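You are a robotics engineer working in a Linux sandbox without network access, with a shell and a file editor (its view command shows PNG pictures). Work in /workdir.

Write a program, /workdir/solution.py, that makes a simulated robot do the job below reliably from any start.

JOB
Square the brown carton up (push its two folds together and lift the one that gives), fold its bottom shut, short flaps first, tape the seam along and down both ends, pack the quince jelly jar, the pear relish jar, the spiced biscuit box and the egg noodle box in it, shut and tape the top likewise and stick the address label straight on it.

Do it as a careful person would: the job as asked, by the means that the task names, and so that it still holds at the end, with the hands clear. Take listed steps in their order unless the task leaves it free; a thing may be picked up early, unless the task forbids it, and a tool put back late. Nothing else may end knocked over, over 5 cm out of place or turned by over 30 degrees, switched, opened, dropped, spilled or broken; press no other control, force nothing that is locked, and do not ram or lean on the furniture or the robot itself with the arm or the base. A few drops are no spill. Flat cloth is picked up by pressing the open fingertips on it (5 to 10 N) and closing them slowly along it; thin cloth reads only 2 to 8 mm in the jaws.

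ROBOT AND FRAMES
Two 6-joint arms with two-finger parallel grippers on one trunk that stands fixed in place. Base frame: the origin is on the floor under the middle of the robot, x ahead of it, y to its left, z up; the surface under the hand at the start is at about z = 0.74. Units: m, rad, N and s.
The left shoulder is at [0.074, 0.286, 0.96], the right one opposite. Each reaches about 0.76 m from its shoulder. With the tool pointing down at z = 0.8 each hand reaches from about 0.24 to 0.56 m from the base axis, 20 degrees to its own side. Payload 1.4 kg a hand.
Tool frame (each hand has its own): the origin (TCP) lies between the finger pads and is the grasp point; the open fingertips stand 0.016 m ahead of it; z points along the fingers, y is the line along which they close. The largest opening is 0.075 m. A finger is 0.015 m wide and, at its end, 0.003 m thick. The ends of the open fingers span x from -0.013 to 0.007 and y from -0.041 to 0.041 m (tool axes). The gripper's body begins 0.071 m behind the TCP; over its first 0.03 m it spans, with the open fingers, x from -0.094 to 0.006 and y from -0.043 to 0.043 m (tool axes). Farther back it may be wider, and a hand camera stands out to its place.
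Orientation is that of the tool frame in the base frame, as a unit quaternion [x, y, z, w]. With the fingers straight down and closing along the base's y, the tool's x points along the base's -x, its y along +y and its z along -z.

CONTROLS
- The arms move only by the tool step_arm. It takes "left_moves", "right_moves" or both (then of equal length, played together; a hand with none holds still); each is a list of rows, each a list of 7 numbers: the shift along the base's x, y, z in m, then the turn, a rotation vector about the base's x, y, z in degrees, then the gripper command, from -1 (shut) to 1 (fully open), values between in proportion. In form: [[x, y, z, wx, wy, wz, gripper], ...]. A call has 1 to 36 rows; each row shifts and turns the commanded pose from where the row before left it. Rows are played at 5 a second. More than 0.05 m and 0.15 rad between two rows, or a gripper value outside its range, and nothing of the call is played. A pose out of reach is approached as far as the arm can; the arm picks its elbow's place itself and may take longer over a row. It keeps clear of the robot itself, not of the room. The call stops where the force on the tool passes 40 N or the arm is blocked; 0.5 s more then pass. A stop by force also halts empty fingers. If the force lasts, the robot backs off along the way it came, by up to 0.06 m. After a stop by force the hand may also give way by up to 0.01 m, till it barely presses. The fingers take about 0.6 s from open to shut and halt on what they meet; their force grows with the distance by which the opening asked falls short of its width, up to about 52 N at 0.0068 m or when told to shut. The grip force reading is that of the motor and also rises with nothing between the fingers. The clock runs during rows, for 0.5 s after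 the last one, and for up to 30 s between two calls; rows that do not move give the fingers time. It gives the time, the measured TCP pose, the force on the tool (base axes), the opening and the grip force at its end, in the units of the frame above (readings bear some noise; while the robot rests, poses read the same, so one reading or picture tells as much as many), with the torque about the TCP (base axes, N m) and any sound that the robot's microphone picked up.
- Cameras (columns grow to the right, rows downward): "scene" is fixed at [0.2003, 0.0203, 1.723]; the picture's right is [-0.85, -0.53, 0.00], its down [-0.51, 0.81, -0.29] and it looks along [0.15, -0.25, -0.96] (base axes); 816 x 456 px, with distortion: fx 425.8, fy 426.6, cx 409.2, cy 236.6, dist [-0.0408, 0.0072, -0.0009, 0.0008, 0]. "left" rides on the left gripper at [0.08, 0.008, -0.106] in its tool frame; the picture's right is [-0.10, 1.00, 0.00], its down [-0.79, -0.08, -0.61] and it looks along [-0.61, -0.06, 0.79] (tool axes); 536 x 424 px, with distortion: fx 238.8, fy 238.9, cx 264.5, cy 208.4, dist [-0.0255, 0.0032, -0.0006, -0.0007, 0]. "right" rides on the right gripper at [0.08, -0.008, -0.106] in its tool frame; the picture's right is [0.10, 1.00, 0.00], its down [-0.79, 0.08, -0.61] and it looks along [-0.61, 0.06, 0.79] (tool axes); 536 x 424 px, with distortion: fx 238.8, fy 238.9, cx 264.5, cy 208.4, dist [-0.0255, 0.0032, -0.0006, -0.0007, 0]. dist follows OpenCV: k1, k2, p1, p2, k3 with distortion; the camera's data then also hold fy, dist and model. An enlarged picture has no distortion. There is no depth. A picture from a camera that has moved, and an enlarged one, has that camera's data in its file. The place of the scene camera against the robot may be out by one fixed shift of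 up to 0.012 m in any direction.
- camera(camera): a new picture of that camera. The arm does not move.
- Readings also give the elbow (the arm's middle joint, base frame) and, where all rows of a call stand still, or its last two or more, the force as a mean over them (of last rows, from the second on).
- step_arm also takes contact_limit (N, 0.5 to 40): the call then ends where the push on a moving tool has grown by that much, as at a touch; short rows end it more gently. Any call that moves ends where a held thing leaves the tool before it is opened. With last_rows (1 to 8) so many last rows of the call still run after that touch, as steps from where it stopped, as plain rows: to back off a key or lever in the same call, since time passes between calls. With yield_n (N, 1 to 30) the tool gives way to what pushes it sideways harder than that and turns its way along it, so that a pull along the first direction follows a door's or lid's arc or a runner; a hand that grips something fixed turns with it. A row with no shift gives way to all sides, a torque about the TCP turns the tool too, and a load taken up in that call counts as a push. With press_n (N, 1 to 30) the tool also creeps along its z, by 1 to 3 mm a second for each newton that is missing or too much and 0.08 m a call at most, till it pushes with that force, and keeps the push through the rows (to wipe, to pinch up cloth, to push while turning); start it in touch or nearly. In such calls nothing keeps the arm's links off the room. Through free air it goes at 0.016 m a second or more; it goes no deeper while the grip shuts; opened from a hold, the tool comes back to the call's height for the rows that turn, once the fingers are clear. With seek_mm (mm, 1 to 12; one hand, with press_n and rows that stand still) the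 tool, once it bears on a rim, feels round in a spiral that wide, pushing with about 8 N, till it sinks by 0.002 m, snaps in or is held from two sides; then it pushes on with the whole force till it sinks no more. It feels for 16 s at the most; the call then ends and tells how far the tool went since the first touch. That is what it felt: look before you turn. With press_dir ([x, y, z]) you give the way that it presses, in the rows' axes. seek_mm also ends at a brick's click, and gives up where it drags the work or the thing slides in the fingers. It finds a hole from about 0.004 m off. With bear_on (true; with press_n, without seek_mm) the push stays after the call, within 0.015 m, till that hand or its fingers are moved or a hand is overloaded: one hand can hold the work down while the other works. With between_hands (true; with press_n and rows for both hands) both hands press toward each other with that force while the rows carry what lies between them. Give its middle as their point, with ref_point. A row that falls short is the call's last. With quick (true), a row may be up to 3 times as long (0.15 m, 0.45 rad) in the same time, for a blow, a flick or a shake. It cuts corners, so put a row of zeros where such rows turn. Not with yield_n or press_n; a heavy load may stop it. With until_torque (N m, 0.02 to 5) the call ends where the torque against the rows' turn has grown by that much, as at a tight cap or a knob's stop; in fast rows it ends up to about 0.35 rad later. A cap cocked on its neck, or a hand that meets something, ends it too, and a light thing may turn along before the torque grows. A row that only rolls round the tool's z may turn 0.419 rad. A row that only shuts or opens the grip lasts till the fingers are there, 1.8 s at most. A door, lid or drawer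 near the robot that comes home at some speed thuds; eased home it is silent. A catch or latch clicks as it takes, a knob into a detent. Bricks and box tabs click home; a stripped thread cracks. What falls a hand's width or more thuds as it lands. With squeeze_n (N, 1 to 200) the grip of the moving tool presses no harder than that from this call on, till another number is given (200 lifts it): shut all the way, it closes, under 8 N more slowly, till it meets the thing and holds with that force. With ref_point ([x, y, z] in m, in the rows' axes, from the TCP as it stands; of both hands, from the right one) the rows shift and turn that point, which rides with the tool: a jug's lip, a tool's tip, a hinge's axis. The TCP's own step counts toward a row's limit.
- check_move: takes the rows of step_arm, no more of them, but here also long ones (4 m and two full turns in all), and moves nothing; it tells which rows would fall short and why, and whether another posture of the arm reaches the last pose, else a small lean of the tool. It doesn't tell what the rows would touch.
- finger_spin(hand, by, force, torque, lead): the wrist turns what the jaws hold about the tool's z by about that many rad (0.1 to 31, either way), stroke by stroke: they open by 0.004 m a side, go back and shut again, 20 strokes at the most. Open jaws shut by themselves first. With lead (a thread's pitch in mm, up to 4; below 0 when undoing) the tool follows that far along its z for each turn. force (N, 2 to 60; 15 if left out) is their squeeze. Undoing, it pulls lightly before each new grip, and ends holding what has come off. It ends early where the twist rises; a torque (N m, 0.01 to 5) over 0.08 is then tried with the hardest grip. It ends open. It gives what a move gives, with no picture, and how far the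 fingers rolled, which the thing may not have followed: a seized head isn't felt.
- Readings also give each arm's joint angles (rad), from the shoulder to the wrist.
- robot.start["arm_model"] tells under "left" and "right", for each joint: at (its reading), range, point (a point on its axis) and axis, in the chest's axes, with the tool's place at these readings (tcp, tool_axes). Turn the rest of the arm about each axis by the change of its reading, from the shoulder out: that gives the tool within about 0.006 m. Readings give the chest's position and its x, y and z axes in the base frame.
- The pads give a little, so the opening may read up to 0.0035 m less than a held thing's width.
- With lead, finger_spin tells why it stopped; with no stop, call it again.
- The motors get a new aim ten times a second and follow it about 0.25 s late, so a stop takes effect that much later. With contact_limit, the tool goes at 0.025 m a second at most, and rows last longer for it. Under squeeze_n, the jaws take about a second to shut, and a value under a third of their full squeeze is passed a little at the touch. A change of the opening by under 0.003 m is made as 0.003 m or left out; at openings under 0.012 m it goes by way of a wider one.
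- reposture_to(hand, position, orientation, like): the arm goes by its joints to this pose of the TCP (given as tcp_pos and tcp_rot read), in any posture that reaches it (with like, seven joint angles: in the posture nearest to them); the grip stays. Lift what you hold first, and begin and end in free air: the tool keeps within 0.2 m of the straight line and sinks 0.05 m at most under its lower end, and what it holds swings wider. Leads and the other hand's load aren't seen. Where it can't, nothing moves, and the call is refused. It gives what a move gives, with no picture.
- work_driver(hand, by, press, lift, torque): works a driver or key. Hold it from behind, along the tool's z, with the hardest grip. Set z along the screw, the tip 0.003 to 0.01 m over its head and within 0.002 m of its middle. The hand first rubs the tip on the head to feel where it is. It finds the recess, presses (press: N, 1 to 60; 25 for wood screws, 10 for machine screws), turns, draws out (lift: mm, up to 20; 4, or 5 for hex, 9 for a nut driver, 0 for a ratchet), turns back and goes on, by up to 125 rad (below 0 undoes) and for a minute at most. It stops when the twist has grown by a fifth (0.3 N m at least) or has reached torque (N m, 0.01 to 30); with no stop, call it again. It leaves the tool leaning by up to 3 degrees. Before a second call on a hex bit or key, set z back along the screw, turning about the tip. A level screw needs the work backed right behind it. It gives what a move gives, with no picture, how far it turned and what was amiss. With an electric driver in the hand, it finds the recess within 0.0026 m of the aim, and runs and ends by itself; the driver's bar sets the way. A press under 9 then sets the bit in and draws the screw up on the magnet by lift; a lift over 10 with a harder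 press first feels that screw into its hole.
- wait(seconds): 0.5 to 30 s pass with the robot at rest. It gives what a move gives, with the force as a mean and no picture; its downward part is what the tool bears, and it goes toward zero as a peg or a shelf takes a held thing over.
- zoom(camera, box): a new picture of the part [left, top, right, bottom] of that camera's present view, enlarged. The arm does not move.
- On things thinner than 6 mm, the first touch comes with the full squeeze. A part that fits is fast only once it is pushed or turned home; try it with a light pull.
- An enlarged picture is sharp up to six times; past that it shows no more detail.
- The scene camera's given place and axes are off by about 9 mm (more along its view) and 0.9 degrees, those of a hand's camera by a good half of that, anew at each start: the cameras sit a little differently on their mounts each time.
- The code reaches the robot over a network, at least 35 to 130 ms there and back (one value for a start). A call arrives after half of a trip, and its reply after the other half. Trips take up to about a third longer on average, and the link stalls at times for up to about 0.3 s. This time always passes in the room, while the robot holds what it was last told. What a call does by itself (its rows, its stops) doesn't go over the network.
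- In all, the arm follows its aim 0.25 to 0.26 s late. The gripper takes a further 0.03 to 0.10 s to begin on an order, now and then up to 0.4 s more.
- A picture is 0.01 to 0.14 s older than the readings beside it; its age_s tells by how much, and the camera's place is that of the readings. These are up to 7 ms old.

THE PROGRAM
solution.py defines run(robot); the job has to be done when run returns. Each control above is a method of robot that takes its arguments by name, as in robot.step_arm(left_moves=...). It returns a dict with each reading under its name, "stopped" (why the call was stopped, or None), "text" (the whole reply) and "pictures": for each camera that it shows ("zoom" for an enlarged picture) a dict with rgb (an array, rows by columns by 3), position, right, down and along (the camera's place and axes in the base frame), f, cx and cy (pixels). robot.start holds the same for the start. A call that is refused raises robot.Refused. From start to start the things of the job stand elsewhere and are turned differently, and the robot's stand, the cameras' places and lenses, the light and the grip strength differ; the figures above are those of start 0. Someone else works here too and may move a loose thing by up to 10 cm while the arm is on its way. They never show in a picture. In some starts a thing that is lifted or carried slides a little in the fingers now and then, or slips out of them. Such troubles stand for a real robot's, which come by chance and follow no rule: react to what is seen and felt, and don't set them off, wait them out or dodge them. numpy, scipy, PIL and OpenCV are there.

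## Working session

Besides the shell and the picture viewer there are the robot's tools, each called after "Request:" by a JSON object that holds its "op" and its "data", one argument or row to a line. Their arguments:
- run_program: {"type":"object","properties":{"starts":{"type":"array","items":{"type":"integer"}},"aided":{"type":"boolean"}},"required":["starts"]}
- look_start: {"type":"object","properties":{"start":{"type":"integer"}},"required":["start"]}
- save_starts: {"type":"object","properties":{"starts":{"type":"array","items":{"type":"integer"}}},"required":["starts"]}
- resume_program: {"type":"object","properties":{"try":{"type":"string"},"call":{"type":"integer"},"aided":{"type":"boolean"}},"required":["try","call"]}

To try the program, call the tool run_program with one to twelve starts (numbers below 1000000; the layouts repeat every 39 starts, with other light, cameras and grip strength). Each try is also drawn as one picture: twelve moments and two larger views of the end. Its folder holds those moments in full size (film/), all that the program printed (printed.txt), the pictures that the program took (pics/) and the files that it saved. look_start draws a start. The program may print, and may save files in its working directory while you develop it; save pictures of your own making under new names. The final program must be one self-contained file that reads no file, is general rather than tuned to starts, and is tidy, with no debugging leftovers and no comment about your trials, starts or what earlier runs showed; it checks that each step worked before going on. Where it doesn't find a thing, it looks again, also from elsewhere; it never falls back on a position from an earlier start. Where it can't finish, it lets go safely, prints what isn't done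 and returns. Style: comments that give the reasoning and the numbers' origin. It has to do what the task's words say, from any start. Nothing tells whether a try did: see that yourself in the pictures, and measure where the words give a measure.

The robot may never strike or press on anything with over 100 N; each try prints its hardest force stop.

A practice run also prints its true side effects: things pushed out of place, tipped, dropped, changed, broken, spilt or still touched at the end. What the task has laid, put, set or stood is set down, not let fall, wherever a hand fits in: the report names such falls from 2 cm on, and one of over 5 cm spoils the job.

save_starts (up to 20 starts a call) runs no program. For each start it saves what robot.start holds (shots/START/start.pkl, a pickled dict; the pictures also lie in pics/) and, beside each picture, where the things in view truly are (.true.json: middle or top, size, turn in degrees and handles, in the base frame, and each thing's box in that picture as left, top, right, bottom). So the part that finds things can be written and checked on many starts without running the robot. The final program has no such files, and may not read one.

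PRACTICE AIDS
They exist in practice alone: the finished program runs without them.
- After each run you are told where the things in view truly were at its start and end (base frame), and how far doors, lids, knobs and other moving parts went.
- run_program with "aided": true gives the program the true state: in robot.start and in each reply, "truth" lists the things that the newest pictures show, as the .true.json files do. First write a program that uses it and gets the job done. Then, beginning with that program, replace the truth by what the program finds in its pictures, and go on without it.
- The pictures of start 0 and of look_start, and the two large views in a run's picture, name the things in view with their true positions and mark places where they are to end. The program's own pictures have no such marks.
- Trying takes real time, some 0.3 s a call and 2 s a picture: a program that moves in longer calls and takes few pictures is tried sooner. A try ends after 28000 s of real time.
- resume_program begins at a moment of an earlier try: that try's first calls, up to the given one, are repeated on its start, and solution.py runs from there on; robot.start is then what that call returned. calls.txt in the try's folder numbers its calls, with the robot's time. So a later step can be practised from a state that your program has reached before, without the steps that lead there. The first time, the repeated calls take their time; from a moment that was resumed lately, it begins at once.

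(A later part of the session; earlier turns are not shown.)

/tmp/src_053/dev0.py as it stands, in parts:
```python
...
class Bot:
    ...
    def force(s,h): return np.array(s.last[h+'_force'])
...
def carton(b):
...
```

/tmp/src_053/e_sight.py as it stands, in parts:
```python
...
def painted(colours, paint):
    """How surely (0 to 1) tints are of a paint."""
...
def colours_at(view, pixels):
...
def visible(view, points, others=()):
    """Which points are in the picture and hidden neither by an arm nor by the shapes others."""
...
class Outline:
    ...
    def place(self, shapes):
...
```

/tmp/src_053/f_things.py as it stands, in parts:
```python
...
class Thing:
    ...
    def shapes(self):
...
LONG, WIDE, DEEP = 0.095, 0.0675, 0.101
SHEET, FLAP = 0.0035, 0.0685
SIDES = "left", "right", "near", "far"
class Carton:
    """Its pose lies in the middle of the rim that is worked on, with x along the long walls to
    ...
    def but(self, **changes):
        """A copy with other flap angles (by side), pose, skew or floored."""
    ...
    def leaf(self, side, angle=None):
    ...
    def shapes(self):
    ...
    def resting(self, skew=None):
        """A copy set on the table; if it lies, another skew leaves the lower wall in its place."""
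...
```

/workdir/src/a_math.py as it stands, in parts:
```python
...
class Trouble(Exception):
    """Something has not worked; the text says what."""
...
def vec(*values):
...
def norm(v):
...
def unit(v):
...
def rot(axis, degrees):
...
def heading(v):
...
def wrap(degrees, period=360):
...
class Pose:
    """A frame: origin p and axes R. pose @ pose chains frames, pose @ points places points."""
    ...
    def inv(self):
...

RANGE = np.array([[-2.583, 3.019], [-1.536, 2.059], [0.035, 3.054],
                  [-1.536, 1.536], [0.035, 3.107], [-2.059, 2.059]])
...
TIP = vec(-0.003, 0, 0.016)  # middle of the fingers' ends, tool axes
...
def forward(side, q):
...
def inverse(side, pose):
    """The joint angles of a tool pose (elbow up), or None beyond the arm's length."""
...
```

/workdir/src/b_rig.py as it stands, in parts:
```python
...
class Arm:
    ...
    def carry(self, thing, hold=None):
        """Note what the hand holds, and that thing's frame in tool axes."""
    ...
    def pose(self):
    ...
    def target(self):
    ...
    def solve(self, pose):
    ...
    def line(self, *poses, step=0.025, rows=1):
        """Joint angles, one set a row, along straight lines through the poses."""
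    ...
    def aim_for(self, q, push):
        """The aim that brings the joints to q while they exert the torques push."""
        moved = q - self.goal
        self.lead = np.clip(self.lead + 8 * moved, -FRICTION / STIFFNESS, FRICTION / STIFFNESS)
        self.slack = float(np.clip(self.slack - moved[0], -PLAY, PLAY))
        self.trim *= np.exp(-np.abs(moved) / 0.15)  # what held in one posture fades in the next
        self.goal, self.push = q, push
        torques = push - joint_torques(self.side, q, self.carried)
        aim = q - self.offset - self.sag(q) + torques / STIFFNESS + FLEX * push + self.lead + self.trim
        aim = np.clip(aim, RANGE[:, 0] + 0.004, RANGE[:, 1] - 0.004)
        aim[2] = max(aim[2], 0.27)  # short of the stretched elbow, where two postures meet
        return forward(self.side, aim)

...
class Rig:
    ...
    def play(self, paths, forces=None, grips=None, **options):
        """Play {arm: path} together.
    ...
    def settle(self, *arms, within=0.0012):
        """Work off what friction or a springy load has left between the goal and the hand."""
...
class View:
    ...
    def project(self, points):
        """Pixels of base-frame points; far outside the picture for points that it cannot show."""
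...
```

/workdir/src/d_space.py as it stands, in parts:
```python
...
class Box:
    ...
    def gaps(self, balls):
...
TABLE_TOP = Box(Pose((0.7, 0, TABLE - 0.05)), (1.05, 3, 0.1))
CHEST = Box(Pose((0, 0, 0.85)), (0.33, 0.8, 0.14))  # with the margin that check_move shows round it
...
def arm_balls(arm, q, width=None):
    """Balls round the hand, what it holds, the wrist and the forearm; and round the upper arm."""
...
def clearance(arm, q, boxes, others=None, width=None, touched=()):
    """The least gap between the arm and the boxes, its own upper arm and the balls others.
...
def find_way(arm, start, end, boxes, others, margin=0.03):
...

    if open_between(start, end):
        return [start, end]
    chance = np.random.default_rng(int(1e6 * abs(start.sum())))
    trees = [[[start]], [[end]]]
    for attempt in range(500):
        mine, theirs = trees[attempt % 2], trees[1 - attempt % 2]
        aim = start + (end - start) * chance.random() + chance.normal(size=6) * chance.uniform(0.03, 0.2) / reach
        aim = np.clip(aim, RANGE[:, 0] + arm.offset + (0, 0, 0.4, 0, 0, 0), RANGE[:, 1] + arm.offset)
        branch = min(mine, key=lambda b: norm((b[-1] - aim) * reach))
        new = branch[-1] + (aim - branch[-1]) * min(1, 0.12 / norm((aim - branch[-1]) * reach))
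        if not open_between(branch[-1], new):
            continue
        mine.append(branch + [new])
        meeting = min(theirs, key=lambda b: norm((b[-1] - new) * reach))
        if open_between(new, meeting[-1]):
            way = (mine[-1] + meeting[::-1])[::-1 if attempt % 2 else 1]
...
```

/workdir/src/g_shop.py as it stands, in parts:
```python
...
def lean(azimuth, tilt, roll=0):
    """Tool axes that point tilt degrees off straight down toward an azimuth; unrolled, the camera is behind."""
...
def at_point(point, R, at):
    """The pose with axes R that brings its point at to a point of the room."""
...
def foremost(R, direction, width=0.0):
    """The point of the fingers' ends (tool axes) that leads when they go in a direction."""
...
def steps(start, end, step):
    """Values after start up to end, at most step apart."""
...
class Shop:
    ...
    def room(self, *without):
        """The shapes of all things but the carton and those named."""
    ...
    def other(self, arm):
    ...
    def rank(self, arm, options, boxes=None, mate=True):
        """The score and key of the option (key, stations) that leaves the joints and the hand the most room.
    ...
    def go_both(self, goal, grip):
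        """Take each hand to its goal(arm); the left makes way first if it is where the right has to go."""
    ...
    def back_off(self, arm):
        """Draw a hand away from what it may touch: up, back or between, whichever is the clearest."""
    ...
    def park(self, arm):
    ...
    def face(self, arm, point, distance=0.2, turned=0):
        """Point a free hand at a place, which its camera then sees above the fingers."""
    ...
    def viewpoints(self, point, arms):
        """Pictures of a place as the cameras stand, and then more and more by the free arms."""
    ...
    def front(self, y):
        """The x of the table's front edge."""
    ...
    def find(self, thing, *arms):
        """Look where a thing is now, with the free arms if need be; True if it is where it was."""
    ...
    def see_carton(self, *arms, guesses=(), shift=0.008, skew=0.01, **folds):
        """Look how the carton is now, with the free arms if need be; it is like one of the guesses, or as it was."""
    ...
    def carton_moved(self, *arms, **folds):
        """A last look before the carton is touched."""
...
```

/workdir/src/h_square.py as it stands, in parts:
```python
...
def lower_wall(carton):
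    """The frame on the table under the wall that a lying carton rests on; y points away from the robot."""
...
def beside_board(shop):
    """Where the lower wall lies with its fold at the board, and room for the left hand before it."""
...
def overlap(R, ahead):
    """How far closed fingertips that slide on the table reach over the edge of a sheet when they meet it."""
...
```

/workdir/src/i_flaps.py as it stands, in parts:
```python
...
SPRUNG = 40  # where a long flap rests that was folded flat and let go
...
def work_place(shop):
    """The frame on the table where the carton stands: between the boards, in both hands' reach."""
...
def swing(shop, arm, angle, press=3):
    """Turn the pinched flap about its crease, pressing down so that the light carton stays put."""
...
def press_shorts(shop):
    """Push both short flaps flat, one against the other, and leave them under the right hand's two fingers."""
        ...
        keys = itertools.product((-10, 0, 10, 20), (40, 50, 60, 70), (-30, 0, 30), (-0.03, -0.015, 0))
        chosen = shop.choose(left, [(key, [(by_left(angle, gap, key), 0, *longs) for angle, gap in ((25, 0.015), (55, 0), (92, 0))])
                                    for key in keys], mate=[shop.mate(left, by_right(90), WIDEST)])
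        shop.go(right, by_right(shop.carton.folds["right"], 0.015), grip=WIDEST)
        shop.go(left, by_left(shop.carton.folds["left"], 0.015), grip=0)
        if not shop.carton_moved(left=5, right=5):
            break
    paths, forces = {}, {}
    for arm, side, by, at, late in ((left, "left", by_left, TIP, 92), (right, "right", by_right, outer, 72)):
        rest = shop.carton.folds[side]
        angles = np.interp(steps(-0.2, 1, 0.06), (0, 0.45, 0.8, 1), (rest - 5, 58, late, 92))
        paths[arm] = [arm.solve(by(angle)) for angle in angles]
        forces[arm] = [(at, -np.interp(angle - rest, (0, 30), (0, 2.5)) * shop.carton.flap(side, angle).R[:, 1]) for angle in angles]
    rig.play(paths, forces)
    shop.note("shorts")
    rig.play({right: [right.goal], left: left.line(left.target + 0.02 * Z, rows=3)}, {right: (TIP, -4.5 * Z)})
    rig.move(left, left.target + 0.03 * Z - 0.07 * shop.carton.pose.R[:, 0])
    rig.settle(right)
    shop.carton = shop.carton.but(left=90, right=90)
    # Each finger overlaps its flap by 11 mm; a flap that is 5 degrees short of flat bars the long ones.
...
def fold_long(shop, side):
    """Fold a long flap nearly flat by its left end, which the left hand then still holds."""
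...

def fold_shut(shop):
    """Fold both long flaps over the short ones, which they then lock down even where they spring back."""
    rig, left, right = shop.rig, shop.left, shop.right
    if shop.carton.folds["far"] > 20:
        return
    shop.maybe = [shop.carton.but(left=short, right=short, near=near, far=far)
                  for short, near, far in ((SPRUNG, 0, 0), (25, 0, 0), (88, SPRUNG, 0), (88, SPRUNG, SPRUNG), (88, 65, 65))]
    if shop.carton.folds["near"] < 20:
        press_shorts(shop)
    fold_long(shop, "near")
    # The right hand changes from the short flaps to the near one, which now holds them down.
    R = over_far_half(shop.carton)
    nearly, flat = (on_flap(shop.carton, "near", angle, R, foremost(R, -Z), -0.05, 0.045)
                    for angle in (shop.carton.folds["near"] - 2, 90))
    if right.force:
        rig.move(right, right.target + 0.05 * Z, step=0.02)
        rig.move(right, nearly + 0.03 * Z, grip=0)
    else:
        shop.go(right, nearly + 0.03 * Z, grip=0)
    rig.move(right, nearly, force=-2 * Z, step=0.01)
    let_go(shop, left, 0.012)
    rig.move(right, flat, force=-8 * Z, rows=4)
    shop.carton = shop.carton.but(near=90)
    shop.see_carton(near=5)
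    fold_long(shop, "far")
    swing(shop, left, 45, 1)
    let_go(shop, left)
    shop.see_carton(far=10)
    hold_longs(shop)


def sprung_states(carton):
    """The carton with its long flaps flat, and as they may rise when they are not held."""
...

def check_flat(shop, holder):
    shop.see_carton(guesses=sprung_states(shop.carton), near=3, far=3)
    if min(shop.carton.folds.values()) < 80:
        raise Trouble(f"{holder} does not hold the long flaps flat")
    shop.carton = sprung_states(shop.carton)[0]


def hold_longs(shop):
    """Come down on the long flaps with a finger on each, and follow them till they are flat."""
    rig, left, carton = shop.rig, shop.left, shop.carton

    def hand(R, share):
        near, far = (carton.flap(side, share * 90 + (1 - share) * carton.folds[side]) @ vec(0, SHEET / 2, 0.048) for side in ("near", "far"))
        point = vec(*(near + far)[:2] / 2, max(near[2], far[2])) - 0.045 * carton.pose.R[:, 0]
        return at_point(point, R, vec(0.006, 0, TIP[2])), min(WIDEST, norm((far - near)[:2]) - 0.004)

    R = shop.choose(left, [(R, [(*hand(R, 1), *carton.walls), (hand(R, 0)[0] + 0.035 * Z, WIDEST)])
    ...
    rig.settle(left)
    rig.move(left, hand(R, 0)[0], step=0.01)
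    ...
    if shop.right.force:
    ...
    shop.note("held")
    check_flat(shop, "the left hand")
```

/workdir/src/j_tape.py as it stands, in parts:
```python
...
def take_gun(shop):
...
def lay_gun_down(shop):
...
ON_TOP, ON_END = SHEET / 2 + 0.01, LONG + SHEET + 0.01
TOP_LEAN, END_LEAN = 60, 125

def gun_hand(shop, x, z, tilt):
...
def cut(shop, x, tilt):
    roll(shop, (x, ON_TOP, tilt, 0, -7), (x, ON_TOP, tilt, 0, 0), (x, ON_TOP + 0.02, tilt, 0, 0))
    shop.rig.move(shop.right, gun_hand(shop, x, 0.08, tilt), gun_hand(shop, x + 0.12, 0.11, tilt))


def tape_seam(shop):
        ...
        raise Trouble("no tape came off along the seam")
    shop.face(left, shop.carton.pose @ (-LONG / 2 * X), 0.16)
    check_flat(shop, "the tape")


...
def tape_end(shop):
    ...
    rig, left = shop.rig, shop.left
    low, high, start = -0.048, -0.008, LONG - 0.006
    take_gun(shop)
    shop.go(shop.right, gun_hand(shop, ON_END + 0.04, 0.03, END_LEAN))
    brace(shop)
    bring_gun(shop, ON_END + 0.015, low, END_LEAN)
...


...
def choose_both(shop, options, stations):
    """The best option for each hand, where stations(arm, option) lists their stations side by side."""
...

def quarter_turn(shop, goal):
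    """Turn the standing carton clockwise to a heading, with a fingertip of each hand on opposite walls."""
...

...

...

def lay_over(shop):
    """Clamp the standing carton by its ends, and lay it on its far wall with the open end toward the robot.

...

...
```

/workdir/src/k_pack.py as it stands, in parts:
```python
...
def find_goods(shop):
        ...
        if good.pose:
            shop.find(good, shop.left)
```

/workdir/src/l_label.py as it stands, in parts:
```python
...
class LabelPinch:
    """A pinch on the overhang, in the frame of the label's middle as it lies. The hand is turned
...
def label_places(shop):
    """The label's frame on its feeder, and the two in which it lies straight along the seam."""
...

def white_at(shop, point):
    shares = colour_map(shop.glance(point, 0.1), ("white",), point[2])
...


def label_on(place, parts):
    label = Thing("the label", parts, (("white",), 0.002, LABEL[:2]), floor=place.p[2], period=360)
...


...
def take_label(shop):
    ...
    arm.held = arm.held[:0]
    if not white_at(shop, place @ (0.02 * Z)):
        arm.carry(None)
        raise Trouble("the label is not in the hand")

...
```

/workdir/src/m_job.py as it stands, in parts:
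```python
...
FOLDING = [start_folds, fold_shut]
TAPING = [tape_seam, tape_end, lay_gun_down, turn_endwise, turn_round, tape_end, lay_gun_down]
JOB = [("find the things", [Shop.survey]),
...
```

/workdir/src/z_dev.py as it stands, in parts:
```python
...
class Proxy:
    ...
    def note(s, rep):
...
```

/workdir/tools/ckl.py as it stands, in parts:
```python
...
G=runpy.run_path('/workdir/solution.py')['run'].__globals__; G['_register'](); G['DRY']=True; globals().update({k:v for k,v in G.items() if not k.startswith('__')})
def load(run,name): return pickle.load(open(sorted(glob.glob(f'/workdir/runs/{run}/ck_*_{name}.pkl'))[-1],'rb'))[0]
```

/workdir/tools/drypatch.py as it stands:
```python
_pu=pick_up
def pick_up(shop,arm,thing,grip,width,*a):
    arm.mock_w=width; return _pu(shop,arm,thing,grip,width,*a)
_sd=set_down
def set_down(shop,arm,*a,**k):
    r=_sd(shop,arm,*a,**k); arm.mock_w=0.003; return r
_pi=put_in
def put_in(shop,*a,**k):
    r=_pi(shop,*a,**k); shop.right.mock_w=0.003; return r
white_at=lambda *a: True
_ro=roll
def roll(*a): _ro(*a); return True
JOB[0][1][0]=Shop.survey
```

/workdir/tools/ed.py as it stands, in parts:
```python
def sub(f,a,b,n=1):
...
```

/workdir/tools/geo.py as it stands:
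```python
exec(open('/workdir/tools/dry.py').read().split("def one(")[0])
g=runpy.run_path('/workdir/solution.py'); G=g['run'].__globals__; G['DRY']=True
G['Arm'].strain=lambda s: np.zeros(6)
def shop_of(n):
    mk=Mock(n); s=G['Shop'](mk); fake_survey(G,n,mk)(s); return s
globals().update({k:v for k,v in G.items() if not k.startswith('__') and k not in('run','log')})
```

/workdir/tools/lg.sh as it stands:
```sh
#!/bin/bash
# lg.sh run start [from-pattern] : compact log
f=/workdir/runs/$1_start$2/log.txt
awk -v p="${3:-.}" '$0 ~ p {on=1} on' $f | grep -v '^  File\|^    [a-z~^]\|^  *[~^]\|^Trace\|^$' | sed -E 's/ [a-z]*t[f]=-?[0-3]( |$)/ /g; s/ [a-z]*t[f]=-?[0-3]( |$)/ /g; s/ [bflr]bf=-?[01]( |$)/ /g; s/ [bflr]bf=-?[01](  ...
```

View /workdir/view/m.png

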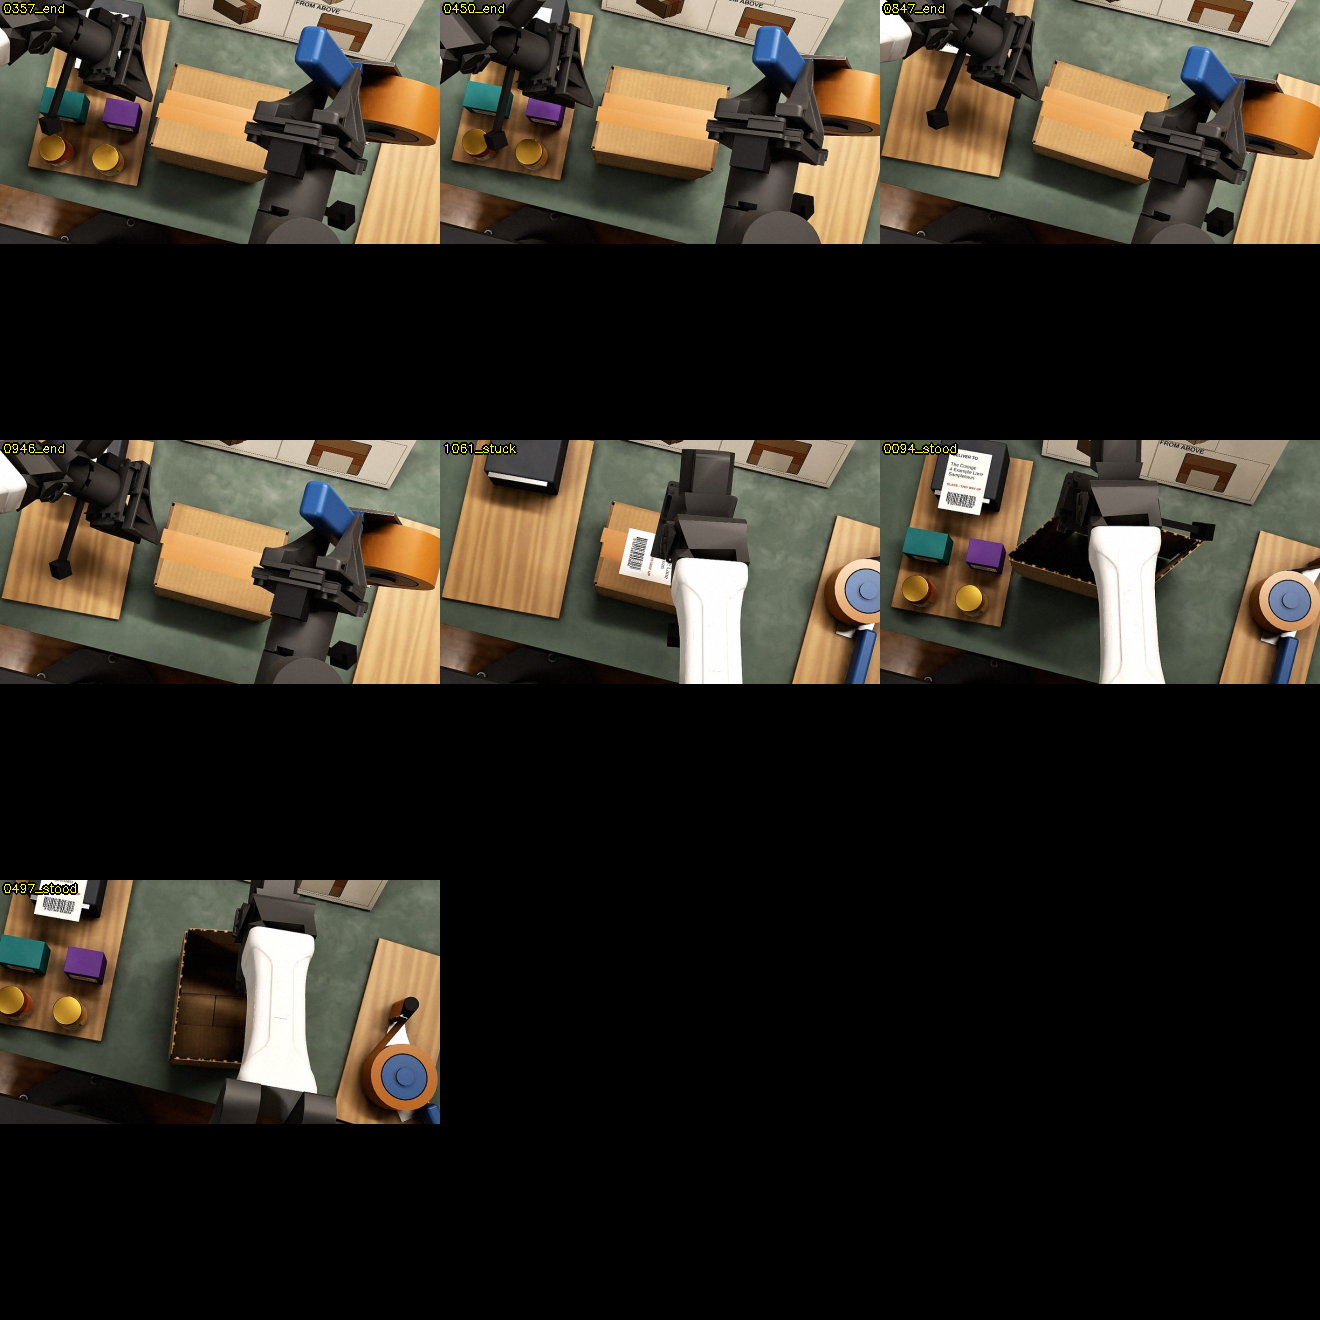

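```bash
cd /workdir; rm -rf /tmp/src_054; cp -r src /tmp/src_054; grep -n "RANGE" src/c_calib.py; cat > /tmp/e.py <<'E'
exec(open('/workdir/tools/ed.py').read())
sub('a_math.py','''RANGE = np.array([[-2.583, 3.019], [-1.536, 2.059], [0.035, 3.054],''','''# The elbow is kept from stretching, at 0.24, where its friction would read as a huge force.
RANGE = np.array([[-2.583, 3.019], [-1.536, 2.059], [0.38, 3.054],''') if 'RANGE = ' in open('/workdir/src/a_math.py').read() else sub('b_rig.py','''RANGE = np.array([[-2.583, 3.019], [-1.536, 2.059], [0.035, 3.054],''','''# The elbow is kept from stretching, at 0.24, where its friction would read as a huge force.
RANGE = np.array([[-2.583, 3.019], [-1.536, 2.059], [0.38, 3.054],''')
sub('b_rig.py','''        aim = np.clip(aim, RANGE[:, 0] + 0.004, RANGE[:, 1] - 0.004)
        aim[2] = max(aim[2], 0.27)  # short of the stretched elbow, where two postures meet
        return forward(self.side, aim)''','''        return forward(self.side, np.clip(aim, RANGE[:, 0] + 0.004, RANGE[:, 1] - 0.004))''')
sub('d_space.py','RANGE[:, 0] + arm.offset + (0, 0, 0.4, 0, 0, 0)','RANGE[:, 0] + arm.offset')

# short flaps
sub('i_flaps.py','''    for arm, side, by, at, late in ((left, "left", by_left, TIP, 92), (right, "right", by_right, outer, 72)):
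        rest = shop.carton.folds[side]
        angles = np.interp(steps(-0.2, 1, 0.06), (0, 0.45, 0.8, 1), (rest - 5, 58, late, 92))
''','''    # From 44 degrees on the left flap goes first, or its edge would meet the right hand's inner finger.
    for arm, side, by, at in ((left, "left", by_left, TIP), (right, "right", by_right, outer)):
        rest = shop.carton.folds[side]
        halfway = max(rest - 5, 44)
        angles = np.interp(steps(-0.15, 1, 0.04), (0, 0.25, 0.55, 0.65, 1),
                           (rest - 5, halfway, *[92 if arm is left else halfway] * 2, 92))
''')
sub('i_flaps.py','''    if shop.carton.folds["far"] > 20:
        return
    shop.maybe = [shop.carton.but(left=short, right=short, near=near, far=far)
                  for short, near, far in ((SPRUNG, 0, 0), (25, 0, 0), (88, SPRUNG, 0), (88, SPRUNG, SPRUNG), (88, 65, 65))]
    if shop.carton.folds["near"] < 20:
        press_shorts(shop)
    fold_long(shop, "near")
''','''    if shop.carton.folds["far"] > 20:
        hold_longs(shop)
        return
    if shop.carton.folds["near"] < 20:
        shop.maybe = folding_states(shop.carton)[:3]
        press_shorts(shop)
    shop.maybe = folding_states(shop.carton)[:4]
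    fold_long(shop, "near")
''')
sub('i_flaps.py','''    fold_long(shop, "far")
    swing(shop, left, 45, 1)
''','''    shop.maybe = folding_states(shop.carton)[3:]
    fold_long(shop, "far")
    swing(shop, left, 45, 1)
''')
sub('i_flaps.py','''def fold_shut(shop):''','''def folding_states(carton):
    """How the flaps stand when they are let go, stage by stage."""
    return [carton.but(**dict(zip(SIDES, folds))) for folds in (
        (52, 52, 0, 0), (25, 25, 0, 0), (52, 30, 0, 0), (88, 88, SPRUNG, 0), (88, 88, SPRUNG, SPRUNG), (88, 88, 62, 62))]


def fold_shut(shop):''')
cut('i_flaps.py','def check_flat(','def hold_longs(','''def seen_flat(shop):
    flat = min(shop.see_carton(guesses=sprung_states(shop.carton), near=3, far=3).folds.values()) > 80
    if flat:
        shop.carton = sprung_states(shop.carton)[0]
    return flat


''')
sub('i_flaps.py','''    check_flat(shop, "the left hand")''','''    if left.pose.p[2] < left.target.p[2] - 0.015:
        shop.maybe = folding_states(carton)
        raise Trouble("the long flaps are not under the left hand")
    if not seen_flat(shop):
        raise Trouble("the left hand does not hold the long flaps flat")''')
sub('j_tape.py','''    shop.face(left, shop.carton.pose @ (-LONG / 2 * X), 0.16)
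    check_flat(shop, "the tape")
''','''    for turned in (0, 45):
        shop.face(left, shop.carton.pose @ (-LONG / 2 * X), 0.16, turned)
        if seen_flat(shop):
            return
    raise Trouble("the tape does not hold the long flaps flat")
''')
sub('j_tape.py','TOP_LEAN, END_LEAN = 60, 125','TOP_LEAN, END_LEAN = 60, 116')
sub('j_tape.py','gun_hand(shop, x + 0.12, 0.11, tilt))','gun_hand(shop, x + 0.12, 0.11, tilt), step=0.016)')
sub('j_tape.py','''    low, high, start = -0.048, -0.008, LONG - 0.006
    take_gun(shop)
''','''    low, high, start = -0.048, -0.008, LONG - 0.006
    turn_to_work(shop)
    take_gun(shop)
''')
cut('j_tape.py','def quarter_turn(','def lay_over(','''def swivel(shop, wall, by):
    """Clamp the shut carton between a fingertip of each hand, and slide it onto the work place, turned
    clockwise by so much. wall is the direction, in the carton's own axes, of the right hand's side."""
    rig, deep = shop.rig, SHEET + (WIDE if wall % 180 else LONG)
    # Set off by 10 degrees, the squeeze does most of the turning, and the slippery fingers still do not slide.
    offset = 0.18 * deep * np.clip(by / 30, -1, 1)

    def state(share):
        start = shop.carton.pose
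        return shop.carton.but(pose=Pose(start.p + share * (work_place(shop).p - start.p) * (1, 1, 0), rot(Z, -by * share) @ start.R))

    def inward(arm, share):
        return -arm.side * state(share).pose.R @ rot(Z, wall) @ X

    def hand(arm, key, share, gap=0.0):
        frame = state(share).pose @ Pose(R=rot(Z, wall))
        R = rot(Z, heading(frame.R[:, 0]) * key[1]) @ key[0]
        return at_point(frame @ vec(arm.side * (deep + gap), -arm.side * offset, -0.016), R, foremost(R, inward(arm, share)))

    def options(arm):
        return [(lean(arm.side * azimuth, tilt, roll), follows) for azimuth in range(0, 121, 30)
                for tilt in ((30, 45, 60) if arm is shop.left else (2, 8, 15, 25))
                for roll in range(-180, 180, 30) for follows in (0, 0.5, 1)]

    states = [(share, gap, state(share).shapes) for share, gap in ((0, 0), (1, 0), (0.33, 0), (0.67, 0), (0, 0.012), (1, 0.012))]
    keys = choose_both(shop, options, lambda arm, key: [(hand(arm, key, share, gap), 0, *shapes) for share, gap, shapes in states])
    shop.go_both(lambda arm: hand(arm, keys[arm], 0, 0.012), 0)
    if shop.carton_moved():
        return
    shop.maybe = [state(share) for share in (1, 0.8, 0.6, 0.4, 0.2, 0)]
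    rig.settle(*rig.arms)
    rig.play({arm: arm.line(hand(arm, keys[arm], 0), rows=5) for arm in rig.arms})
    rows = [(0, squeeze) for squeeze in (1, 2, 3, 4.5, 4.5)] + [(share, 4.5) for share in steps(0, 1, 4 / max(40, by))]
    rows += [(1, squeeze) for squeeze in (4.5, 4.5, 4.5, 3, 1.5, 0)]
    rig.play({arm: [arm.solve(hand(arm, keys[arm], share)) for share, _ in rows] for arm in rig.arms},
             {arm: [(TIP, squeeze * inward(arm, share)) for share, squeeze in rows] for arm in rig.arms})
    shop.note("swivelled")
    rig.play({arm: arm.line(hand(arm, keys[arm], 1, 0.012), rows=3) for arm in rig.arms})
    for arm in rig.arms:
        shop.back_off(arm)
    shop.see_carton(guesses=shop.maybe, shift=0.012)
    shop.maybe = []


def turn_to_work(shop):
    """Swivel the shut carton till it stands on the work place, with its x to the right."""
    for tries in range(6):
        off = work_place(shop).inv() @ shop.carton.pose
        to_go = wrap(heading(off.R[:, 0]) - 135) + 135
        if abs(to_go) < 7 + tries and norm(off.p[:2]) < 0.02 + 0.002 * tries:
            return
        lay_gun_down(shop)
        # The right hand can bear on a wall that faces between straight ahead and 120 degrees to the right.
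        spare = {wall: wrap(heading(shop.carton.pose.R[:, 0]) + wall) + 120 for wall in (0, 90, 180, 270)}
        wall = min((wall for wall in spare if -5 < spare[wall] < 130), key=lambda wall: (max(0, to_go - spare[wall]), spare[wall]))
        swivel(shop, wall, min(to_go, spare[wall]))
    raise Trouble("the carton does not turn")


def change_ends(shop):
    """Count the other end as the right one, which is the only one that the gun can reach."""
    shop.carton = shop.carton.but(pose=shop.carton.pose @ Pose(R=rot(Z, 180)))


''')
sub('m_job.py','TAPING = [tape_seam, tape_end, lay_gun_down, turn_endwise, turn_round, tape_end, lay_gun_down]','TAPING = [tape_seam, tape_end, change_ends, tape_end, lay_gun_down]')
sub('k_pack.py','''            shop.find(good, shop.left)
''','''            shop.find(good, shop.left)
    shop.park(shop.left)
''')
cut('l_label.py','def white_at(','def label_on(','''def white_at(shop, point, arm):
    """Whether a camera that looks down on a point, if need be the free arm's, shows white round it."""
    spots = point + 0.008 * np.array([(i, j, 0) for i in range(-4, 5) for j in range(-4, 5)])
    for views in shop.viewpoints(point, [arm]):
        for view in views:
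            shown = spots[visible(view, spots)]
            if len(shown) > 15 and unit(view.pose.p - point)[2] > 0.4:
                if painted(colours_at(view, view.project(shown)[None]), "white").mean() > 0.3:
                    return True
    return False


''')
sub('l_label.py','''    if not white_at(shop, place @ (0.02 * Z)):
        arm.carry(None)
        raise Trouble("the label is not in the hand")''','''    if not white_at(shop, place @ (0.05 * Z), shop.other(arm)) and white_at(shop, label_places(shop)[0].p, shop.other(arm)):
        arm.carry(None)
        raise Trouble("the label has stayed on its feeder")''')
E
python3 /tmp/e.py; ./mk.sh exp/s1.py; export OMP_NUM_THREADS=1; time LOW=0.7 python3 tools/dry.py 1 2 5 15 18 25 28 33
```

```text
built
ok 8 of 8 time 1185
<pin_lower_flap:1572 push_folds:1611> median 1.02 worst 0.65(15) 0.87(18) 0.99(1) 1.01(28) 1.02(5)
<take_flap:1680 take_short:1749> median 0.68 worst 0.09(1) 0.09(2) 0.09(5) 0.09(15) 0.09(18)
<press_shorts:1859 fold_shut:1918> median 0.58 worst 0.58(1) 0.58(1) 0.58(2) 0.58(2) 0.58(5)
<take_flap:1680 fold_long:1893> median 1.0 worst 0.66(18) 0.66(33) 0.9(28) 0.9(33) 0.91(1)
relay median 1.0 worst 0.05(25) 1.0(1) 1.0(1) 1.0(1) 1.0(1)
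label median 0.59 worst 0.56(18) 0.59(1) 0.59(2) 0.59(5) 0.59(15)
real	1m51.661s
user	3m39.299s
sys	0m0.164s
```

```bash
cd /workdir; export OMP_NUM_THREADS=1; (python3 tools/dry.py -v 1 > /tmp/d1.txt &  python3 tools/dry.py -v 25 > /tmp/d25.txt; wait); grep -E "take_flap|choose_both|press_shorts" /tmp/d1.txt | cut -c1-170 | awk 'NR<=19'; grep -E "choose_both" /tmp/d25.txt | cut -c1-150 | head -4
```

```text
choose r 1.22 #7/18 az=9 tilt=48 x=[ 0.  -1.  -0.1] 0.0s  <take_flap:1680>
choose r 0.34 #25/30 az=-40 tilt=20 x=[-0.7  0.6 -0.3] 0.1s s8:J4 0.04, s8:touch9 0.010, s8:touch8 0.013 <take_flap:1680>
choose l 1.19 #41/42 az=-90 tilt=40 x=[-0.   0.8 -0.6] 0.0s  <take_flap:1680>
choose r 0.09 #2/30 az=0 tilt=10 x=[-1.  -0.  -0.2] 0.1s s3:touch8 0.001, s3:touch9 0.005, s1:J4 0.06 <take_flap:1680>
choose l 0.58 #141/144 az=-70 tilt=70 x=[-0.6  0.1 -0.8] 0.3s s1:mate 0.007, s2:touch0 0.008, s2:mate 0.009 <press_shorts:1859>
choose l 1.00 #9/20 az=-90 tilt=80 x=[-0.   0.2 -1. ] 0.0s  <take_flap:1680>
choose l 1.02 #8/20 az=-90 tilt=80 x=[-0.   0.2 -1. ] 0.0s  <take_flap:1680>
choose r 1.01 #200/720 az=30 tilt=8 x=[-0.9 -0.5 -0.1] 0.4s  <choose_both:2216>
choose l 1.11 #196/540 az=-30 tilt=60 x=[-0.1  0.6 -0.8] 0.2s  <choose_both:2218>
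choose r 1.13 #514/720 az=75 tilt=15 x=[-1.   0.3 -0. ] 0.4s  <choose_both:2216>
choose l 1.26 #306/540 az=-60 tilt=60 x=[-0.3  0.4 -0.9] 0.3s  <choose_both:2218>
choose r 1.32 #10/24 az=56 tilt=72 x=[-0.5 -0.  -0.9] 0.0s  <choose_both:2216>
choose l 1.32 #10/24 az=-56 tilt=72 x=[-0.5 -0.  -0.9] 0.0s  <choose_both:2218>
choose r 1.25 #7/18 az=14 tilt=48 x=[ 0.1 -1.  -0.1] 0.0s  <take_flap:1680>
choose r 0.83 #25/30 az=-73 tilt=20 x=[-0.3  0.9 -0.3] 0.0s s4:touch6 0.010, s4:touch5 0.013, s4:touch7 0.018 <take_flap:1680>
choose r 0.68 #0/30 az=0 tilt=0 x=[-1. -0.  0.] 0.0s s3:touch5 0.008, s1:J4 0.11, s3:touch7 0.009 <take_flap:1680>
choose l 0.58 #141/144 az=-70 tilt=70 x=[-0.6  0.1 -0.8] 0.3s s1:mate 0.007, s2:touch0 0.008, s2:mate 0.009 <press_shorts:1859>
choose l 1.00 #9/20 az=-90 tilt=80 x=[-0.   0.2 -1. ] 0.0s  <take_flap:1680>
choose l 0.91 #4/20 az=-90 tilt=60 x=[-0.   0.5 -0.9] 0.0s  <take_flap:1680>
choose r 1.02 #341/720 az=60 tilt=8 x=[-0.9 -0.5 -0.1] 0.4s  <choose_both:2216>
choose l 1.11 #196/540 az=-30 tilt=60 x=[-0.1  0.6 -0.8] 0.2s  <choose_both:2218>
choose r 1.13 #514/720 az=75 tilt=15 x=[-1.   0.3 -0. ] 0.4s  <choose_both:2216>
choose l 1.26 #306/540 az=-60 tilt=60 x=[-0.3  0.4 -0.9] 0.3s  <choose_both:2218>
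```

```bash
cd /workdir; ls shots/6 shots/6/pics; python3 tools/g.py 2 660 shots/6/pics/*scene.png shots/11/pics/*scene.png; export OMP_NUM_THREADS=1; cat > /tmp/t1.py <<'E'
exec(open('/workdir/tools/geo.py').read())
for n in (6,11):
    s=shop_of(n); print(n,'board',s.board.place.round(3),'feeder',s.feeder.place.round(3),'edge',s.front(0).round(3),'work',work_place(s).p.round(3),'gun',s.gun.place.round(3),'card',s.card.pose.p.round(3),[g.place.round(2)[:2] for g in s.goods])
E
python3 /tmp/t1.py; python3 -c "
import json,glob
for n in (6,11):
    for x in json.load(open(glob.glob(f'/workdir/shots/{n}/pics/*scene.true.json')[0])):
        if 'label' in x['name'] or 'feeder' in x['name']: print(n,{k:v for k,v in x.items() if k!='box'})
"
```

```text
shots/6:
pics
start.pkl

shots/6/pics:
000_left.json
000_left.png
000_left.true.json
000_right.json
000_right.png
000_right.true.json
000_scene.json
000_scene.png
000_scene.true.json
6 board [ 0.528  0.099 99.   ] feeder [   0.454    0.087 -171.   ] edge 0.337 work [ 0.432 -0.18   0.74 ] gun [ 0.53  -0.495 -1.357] card [ 0.727 -0.201  0.74 ] [array([0.58, 0.06]), array([0.56, 0.16]), array([0.65, 0.17]), array([0.66, 0.07])]
11 board [  0.365  -0.005 101.   ] feeder [   0.291   -0.019 -169.   ] edge 0.184 work [ 0.42  -0.254  0.74 ] gun [ 0.35  -0.607  2.827] card [ 0.574 -0.305  0.74 ] [array([ 0.44, -0.05]), array([0.41, 0.06]), array([0.5 , 0.06]), array([ 0.52, -0.03])]Traceback (most recent call last):
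  File "<string>", line 5, in <module>
    if 'label' in x['name'] or 'feeder' in x['name']: print(n,{k:v for k,v in x.items() if k!='box'})
                  ~^^^^^^^^
TypeError: string indices must be integers, not 'str'
```

View /workdir/view/m.png

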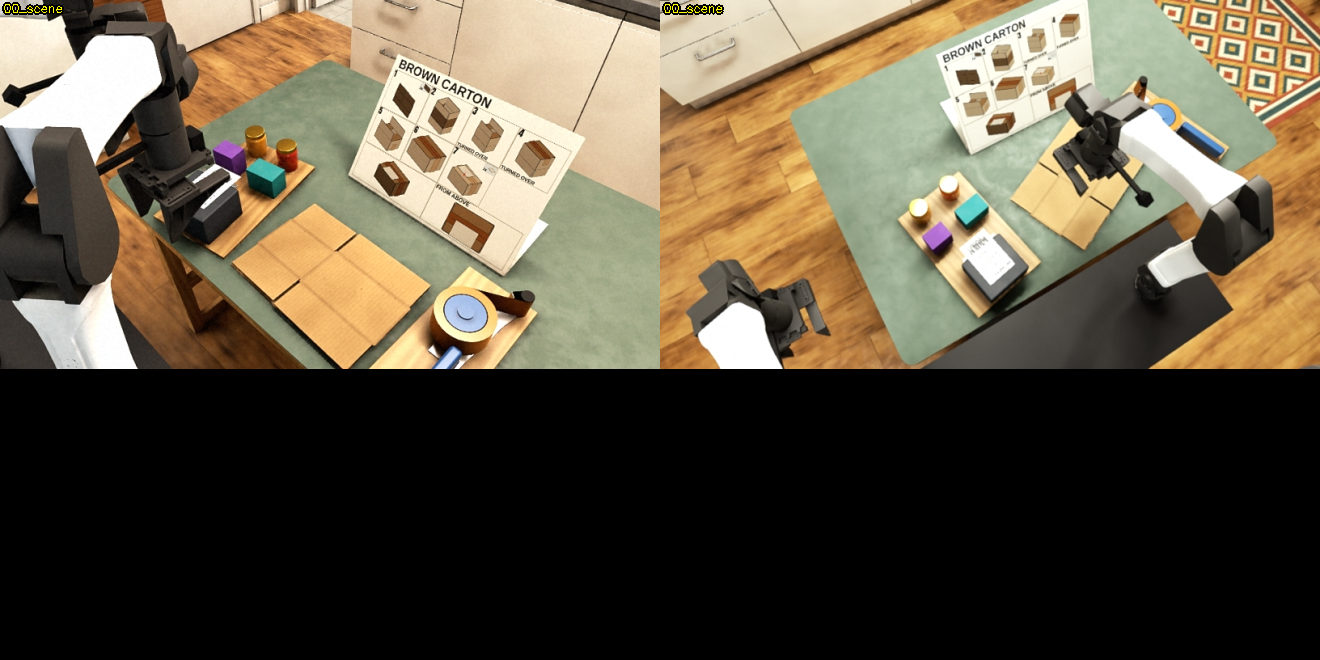

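```bash
cd /workdir; export OMP_NUM_THREADS=1; cat > /tmp/t1.py <<'E'
exec(open('/workdir/tools/geo.py').read())
for n in (6,11):
    s=shop_of(n)
    for g in s.goods: g.pose=None
    s.carton=Carton(work_place(s),0,True).resting().but(left=90,right=90,near=90,far=90)
    fed,places=label_places(s); boxes=s.room(s.feeder)+s.feeder.shapes[:1]
    for arm in s.rig.arms:
      for turned in (60,75,90,105,120,-60,-75,-90,-105,-120):
        out=[]
        for slope in (12,20,30,40,50):
            sc,k=s.rank(arm,[(p,[(fed@p.meeting,0.024),(fed@(p.meeting-0.03*p.ahead),0.024),(fed@p.shut+0.09*Z,0)]) for p in (LabelPinch(turned,slope,sg) for sg in (1,-1))],boxes,False)
            out.append(round(float(sc),2))
        if max(out)>0: print(n,arm.name,turned,out)
E
python3 /tmp/t1.py; python3 tools/dry.py -v 11 | tail -7 | cut -c1-200
```

```text
6 left 75 [-0.6, 0.57, 0.72, 0.23, -0.6]
6 left 90 [1.03, 1.03, 1.03, 1.03, 1.03]
6 left 105 [0.34, 0.3, 0.29, 0.31, 0.32]
6 right -90 [1.03, 1.03, -0.6, -0.6, -0.6]
6 right -105 [0.34, 0.3, 0.29, 0.31, -0.6]
11 left 60 [1.05, 1.06, 1.06, 1.05, 1.03]
11 left 75 [1.04, 1.04, 1.05, 1.05, 1.05]
11 left 90 [1.03, 1.03, 1.03, 1.03, 1.03]
11 left 105 [-0.6, -0.13, 0.23, 0.31, 0.32]
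11 right -75 [0.27, 1.04, 1.05, 1.05, 1.05]
11 right -90 [1.03, 1.03, 1.03, 1.03, 1.03]
11 right -105 [0.34, 0.3, 0.29, 0.31, 0.32]
choose r 1.40 #4/8 az=58 tilt=28 x=[-0.9 -0.2 -0.3] 0.0s  <push_folds:1602>
  WHY s0:touch5 -0.016, s1:chest -0.016, s0:touch7 -0.012 <pin_lower_flap:1572>
  WHY s0:touch5 -0.016, s0:touch7 -0.012, s1:chest -0.011 <pin_lower_flap:1572>
  WHY s0:touch5 -0.015, s0:touch7 -0.013, s0:touch3 -0.010 <pin_lower_flap:1572>
open_carton: the left hand has no room to work
FAIL [11] left hand has no room to work <genexpr>:2747 carry_out:2911 carry_out:2740 carry_out:2736 open_carton:1632 push_folds:1611 pin_lower_flap:1572 :2874 choose:1317
ok 0 of 1 time 20
```

```bash
cd /workdir; export OMP_NUM_THREADS=1; python3 - <<'E'
import json
d=json.load(open('/workdir/shots/11/pics/000_scene.true.json'))
d=d if isinstance(d,list) else [v for v in d.values() if isinstance(v,list)][0]
print([(x['name'][:22],x.get('centre'),x.get('yaw')) for x in d if 'carton ' not in x['name']])
E
ls -d runs/*_start11 runs/*_start50 runs/*_start89 2>/dev/null; for f in runs/*_start11/ck_*survey*.pkl; do echo $f; done; cat tools/ckl.py | head -20
```

```text
[('brown carton', [0.353, -0.291, 0.742], -66.0), ('quince jelly jar', [0.517, -0.029, 0.782], 101.0), ('pear relish jar', [0.499, 0.065, 0.782], 101.0), ('spiced biscuit box', [0.435, -0.05, 0.776], 101.0), ('egg noodle box', [0.413, 0.058, 0.781], 101.0), ('address label', [0.307, -0.021, 0.823], 101.0), ('label feeder', [0.281, -0.026, 0.785], 101.0)]
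runs/040_start11
runs/042_start11
runs/053_start11
runs/042_start11/ck_0036_62.5_survey.pkl
runs/053_start11/ck_0036_62.6_survey.pkl
import sys,runpy,pickle,glob
G=runpy.run_path('/workdir/solution.py')['run'].__globals__; G['_register'](); G['DRY']=True; globals().update({k:v for k,v in G.items() if not k.startswith('__')})
def load(run,name): return pickle.load(open(sorted(glob.glob(f'/workdir/runs/{run}/ck_*_{name}.pkl'))[-1],'rb'))[0]
```

```bash
cd /workdir; export OMP_NUM_THREADS=1; W=200 tools/lg.sh 053 11 | grep -v "^.*SEE\|FIND" | head -14 | cut -c1-180; cat > /tmp/t1.py <<'E'
exec(open('/workdir/tools/ckl.py').read())
s=load('053_start11','survey')
print(s.board.place.round(3), s.card.pose.p.round(3), heading(s.card.pose.R[:,0]), s.front(-0.2), beside_board(s).p)
E
python3 /tmp/t1.py
```

```text
[36 63s] == ck survey
[36 63s] choose r 1.37 #1/20 az=6 tilt=5 x=[-0.8 0.6 -0.1] 0.0s <slide_to_board:1487>
[46 100s] == ck slide
[46 100s] choose r 1.40 #4/8 az=61 tilt=28 x=[-0.9 -0.2 -0.3] 0.0s <push_folds:1554>
[54 110s] WHY s0:touch5 -0.016, s1:chest -0.015, s0:touch7 -0.012 <pin_lower_flap:1524>
[54 110s] WHY s0:touch5 -0.015, s0:touch7 -0.013, s0:touch3 -0.010 <pin_lower_flap:1524>
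[54 110s] WHY s0:touch7 -0.014, s0:touch5 -0.013, s0:touch3 -0.005 <pin_lower_flap:1524>
[54 110s] Traceback (most recent call last):
sol.Trouble: the left hand has no room to work
[55 110s] NOTE failed l: F=[0.5 -0. -2.8] err=[-1. 1. 4.] w=0.0751 r: F=[-0.9 4.9 -1. ] err=[-2. -4. -2.] w=0.0751 C=[0.402, -0.207, 0.742] yaw=-79 tilt=0 lw=2
[  0.379   0.005 103.659] [ 0.6   -0.315  0.74 ] 2.0 0.18910577270735096 [ 0.4214 -0.1904  0.74  ]
```

```bash
cd /workdir; export OMP_NUM_THREADS=1; cat > /tmp/t1.py <<'E'
exec(open('/workdir/tools/ckl.py').read())
s=load('053_start11','survey'); left=s.left
G['Arm'].strain=lambda s: np.zeros(6)
for more in (0,0.012,0.025):
  wall=beside_board(s); wall=wall+more*wall.R[:,1]
  carton=s.carton.but(pose=wall@lower_wall(s.carton).inv()@s.carton.pose)
  ahead=wall.R[:,1]; edge=wall@vec(0.02,-DEEP/2-FLAP,0)
  swept=[sh for k in (70,45,20,0) for sh in (carton.resting(k).leaf(sd) for sd in ("left","far"))]
  res=[]
  for az in range(-80,21,10):
    for tilt in range(10,76,5):
      for roll in range(-180,180,5):
        R=lean(heading(ahead)+az,tilt,roll); o=overlap(R,ahead)
        if 0.0015<o<0.004:
            low=foremost(R,-Z); c=edge-ahead*((R@(foremost(R,ahead)-low))@ahead-o); pose=at_point(c,R,low)
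            q=inverse(-1,pose); q2=inverse(-1,pose-0.014*ahead); r=min(left.room(q),left.room(q2))
            if r>0.02:
                ch=CHEST.gaps(arm_balls(left,q2,0)[0]).min(); sw=clearance(left,q,[],None,0,swept); rm=clearance(left,q,s.room(),None,0,[TABLE_TOP])
                res.append((round(min(ch,sw,rm),3),az,tilt,roll,round(o,4),round(r,2),round(ch,3),round(sw,3),round(rm,3)))
  res.sort(reverse=True); print(more); [print(' ',*r) for r in res[:4]]
E
python3 /tmp/t1.py
```

```text
0
  -0.005 -40 40 -30 0.0021 0.5 -0.001 -0.005 0.04
  -0.007 -50 20 -150 0.0023 0.06 -0.007 -0.007 0.038
  -0.008 -40 35 -35 0.0016 0.24 0.009 -0.008 0.037
  -0.008 -50 45 -20 0.0018 0.86 -0.001 -0.008 0.023
0.012
  -0.001 -40 45 -30 0.0018 0.66 -0.001 0.004 0.028
  -0.002 -40 45 -25 0.0025 0.68 0.001 -0.002 0.025
  -0.003 -30 40 -35 0.0031 0.09 0.001 -0.003 0.043
  -0.004 -30 20 -165 0.0032 0.12 -0.004 -0.004 0.036
0.025
  0.006 -30 45 -35 0.0027 0.35 0.006 0.007 0.031
  0.004 -40 45 -30 0.0018 0.65 0.009 0.004 0.025
  0.003 -30 45 -40 0.0019 0.31 0.003 0.012 0.034
  0.002 -30 45 -30 0.0034 0.39 0.005 0.002 0.028
```

```bash
cd /workdir; export OMP_NUM_THREADS=1; cat > /tmp/t1.py <<'E'
exec(open('/workdir/tools/ckl.py').read())
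import re
seen={}
for f in sorted(glob.glob('/workdir/runs/*/ck_*_survey.pkl')):
    n=int(re.search(r'start(\d+)',f).group(1))%39
    try: s=pickle.load(open(f,'rb'))[0]; a=beside_board(s); c=s.card.pose; s.card.pose=None; b=beside_board(s); seen[n]=(round(float(norm(a.p-b.p)),3),round(heading(a.R[:,1])),c and round(float(c.p[0]),2))
    except Exception as e: pass
print(len(seen),sorted(seen)); print({k:v for k,v in seen.items() if v[0]>0.005})
E
python3 /tmp/t1.py
```

```text
16 [0, 1, 2, 4, 5, 6, 9, 11, 12, 15, 16, 18, 25, 28, 31, 33]
{11: (0.045, 14, 0.6), 18: (0.018, -1, 0.59)}
```

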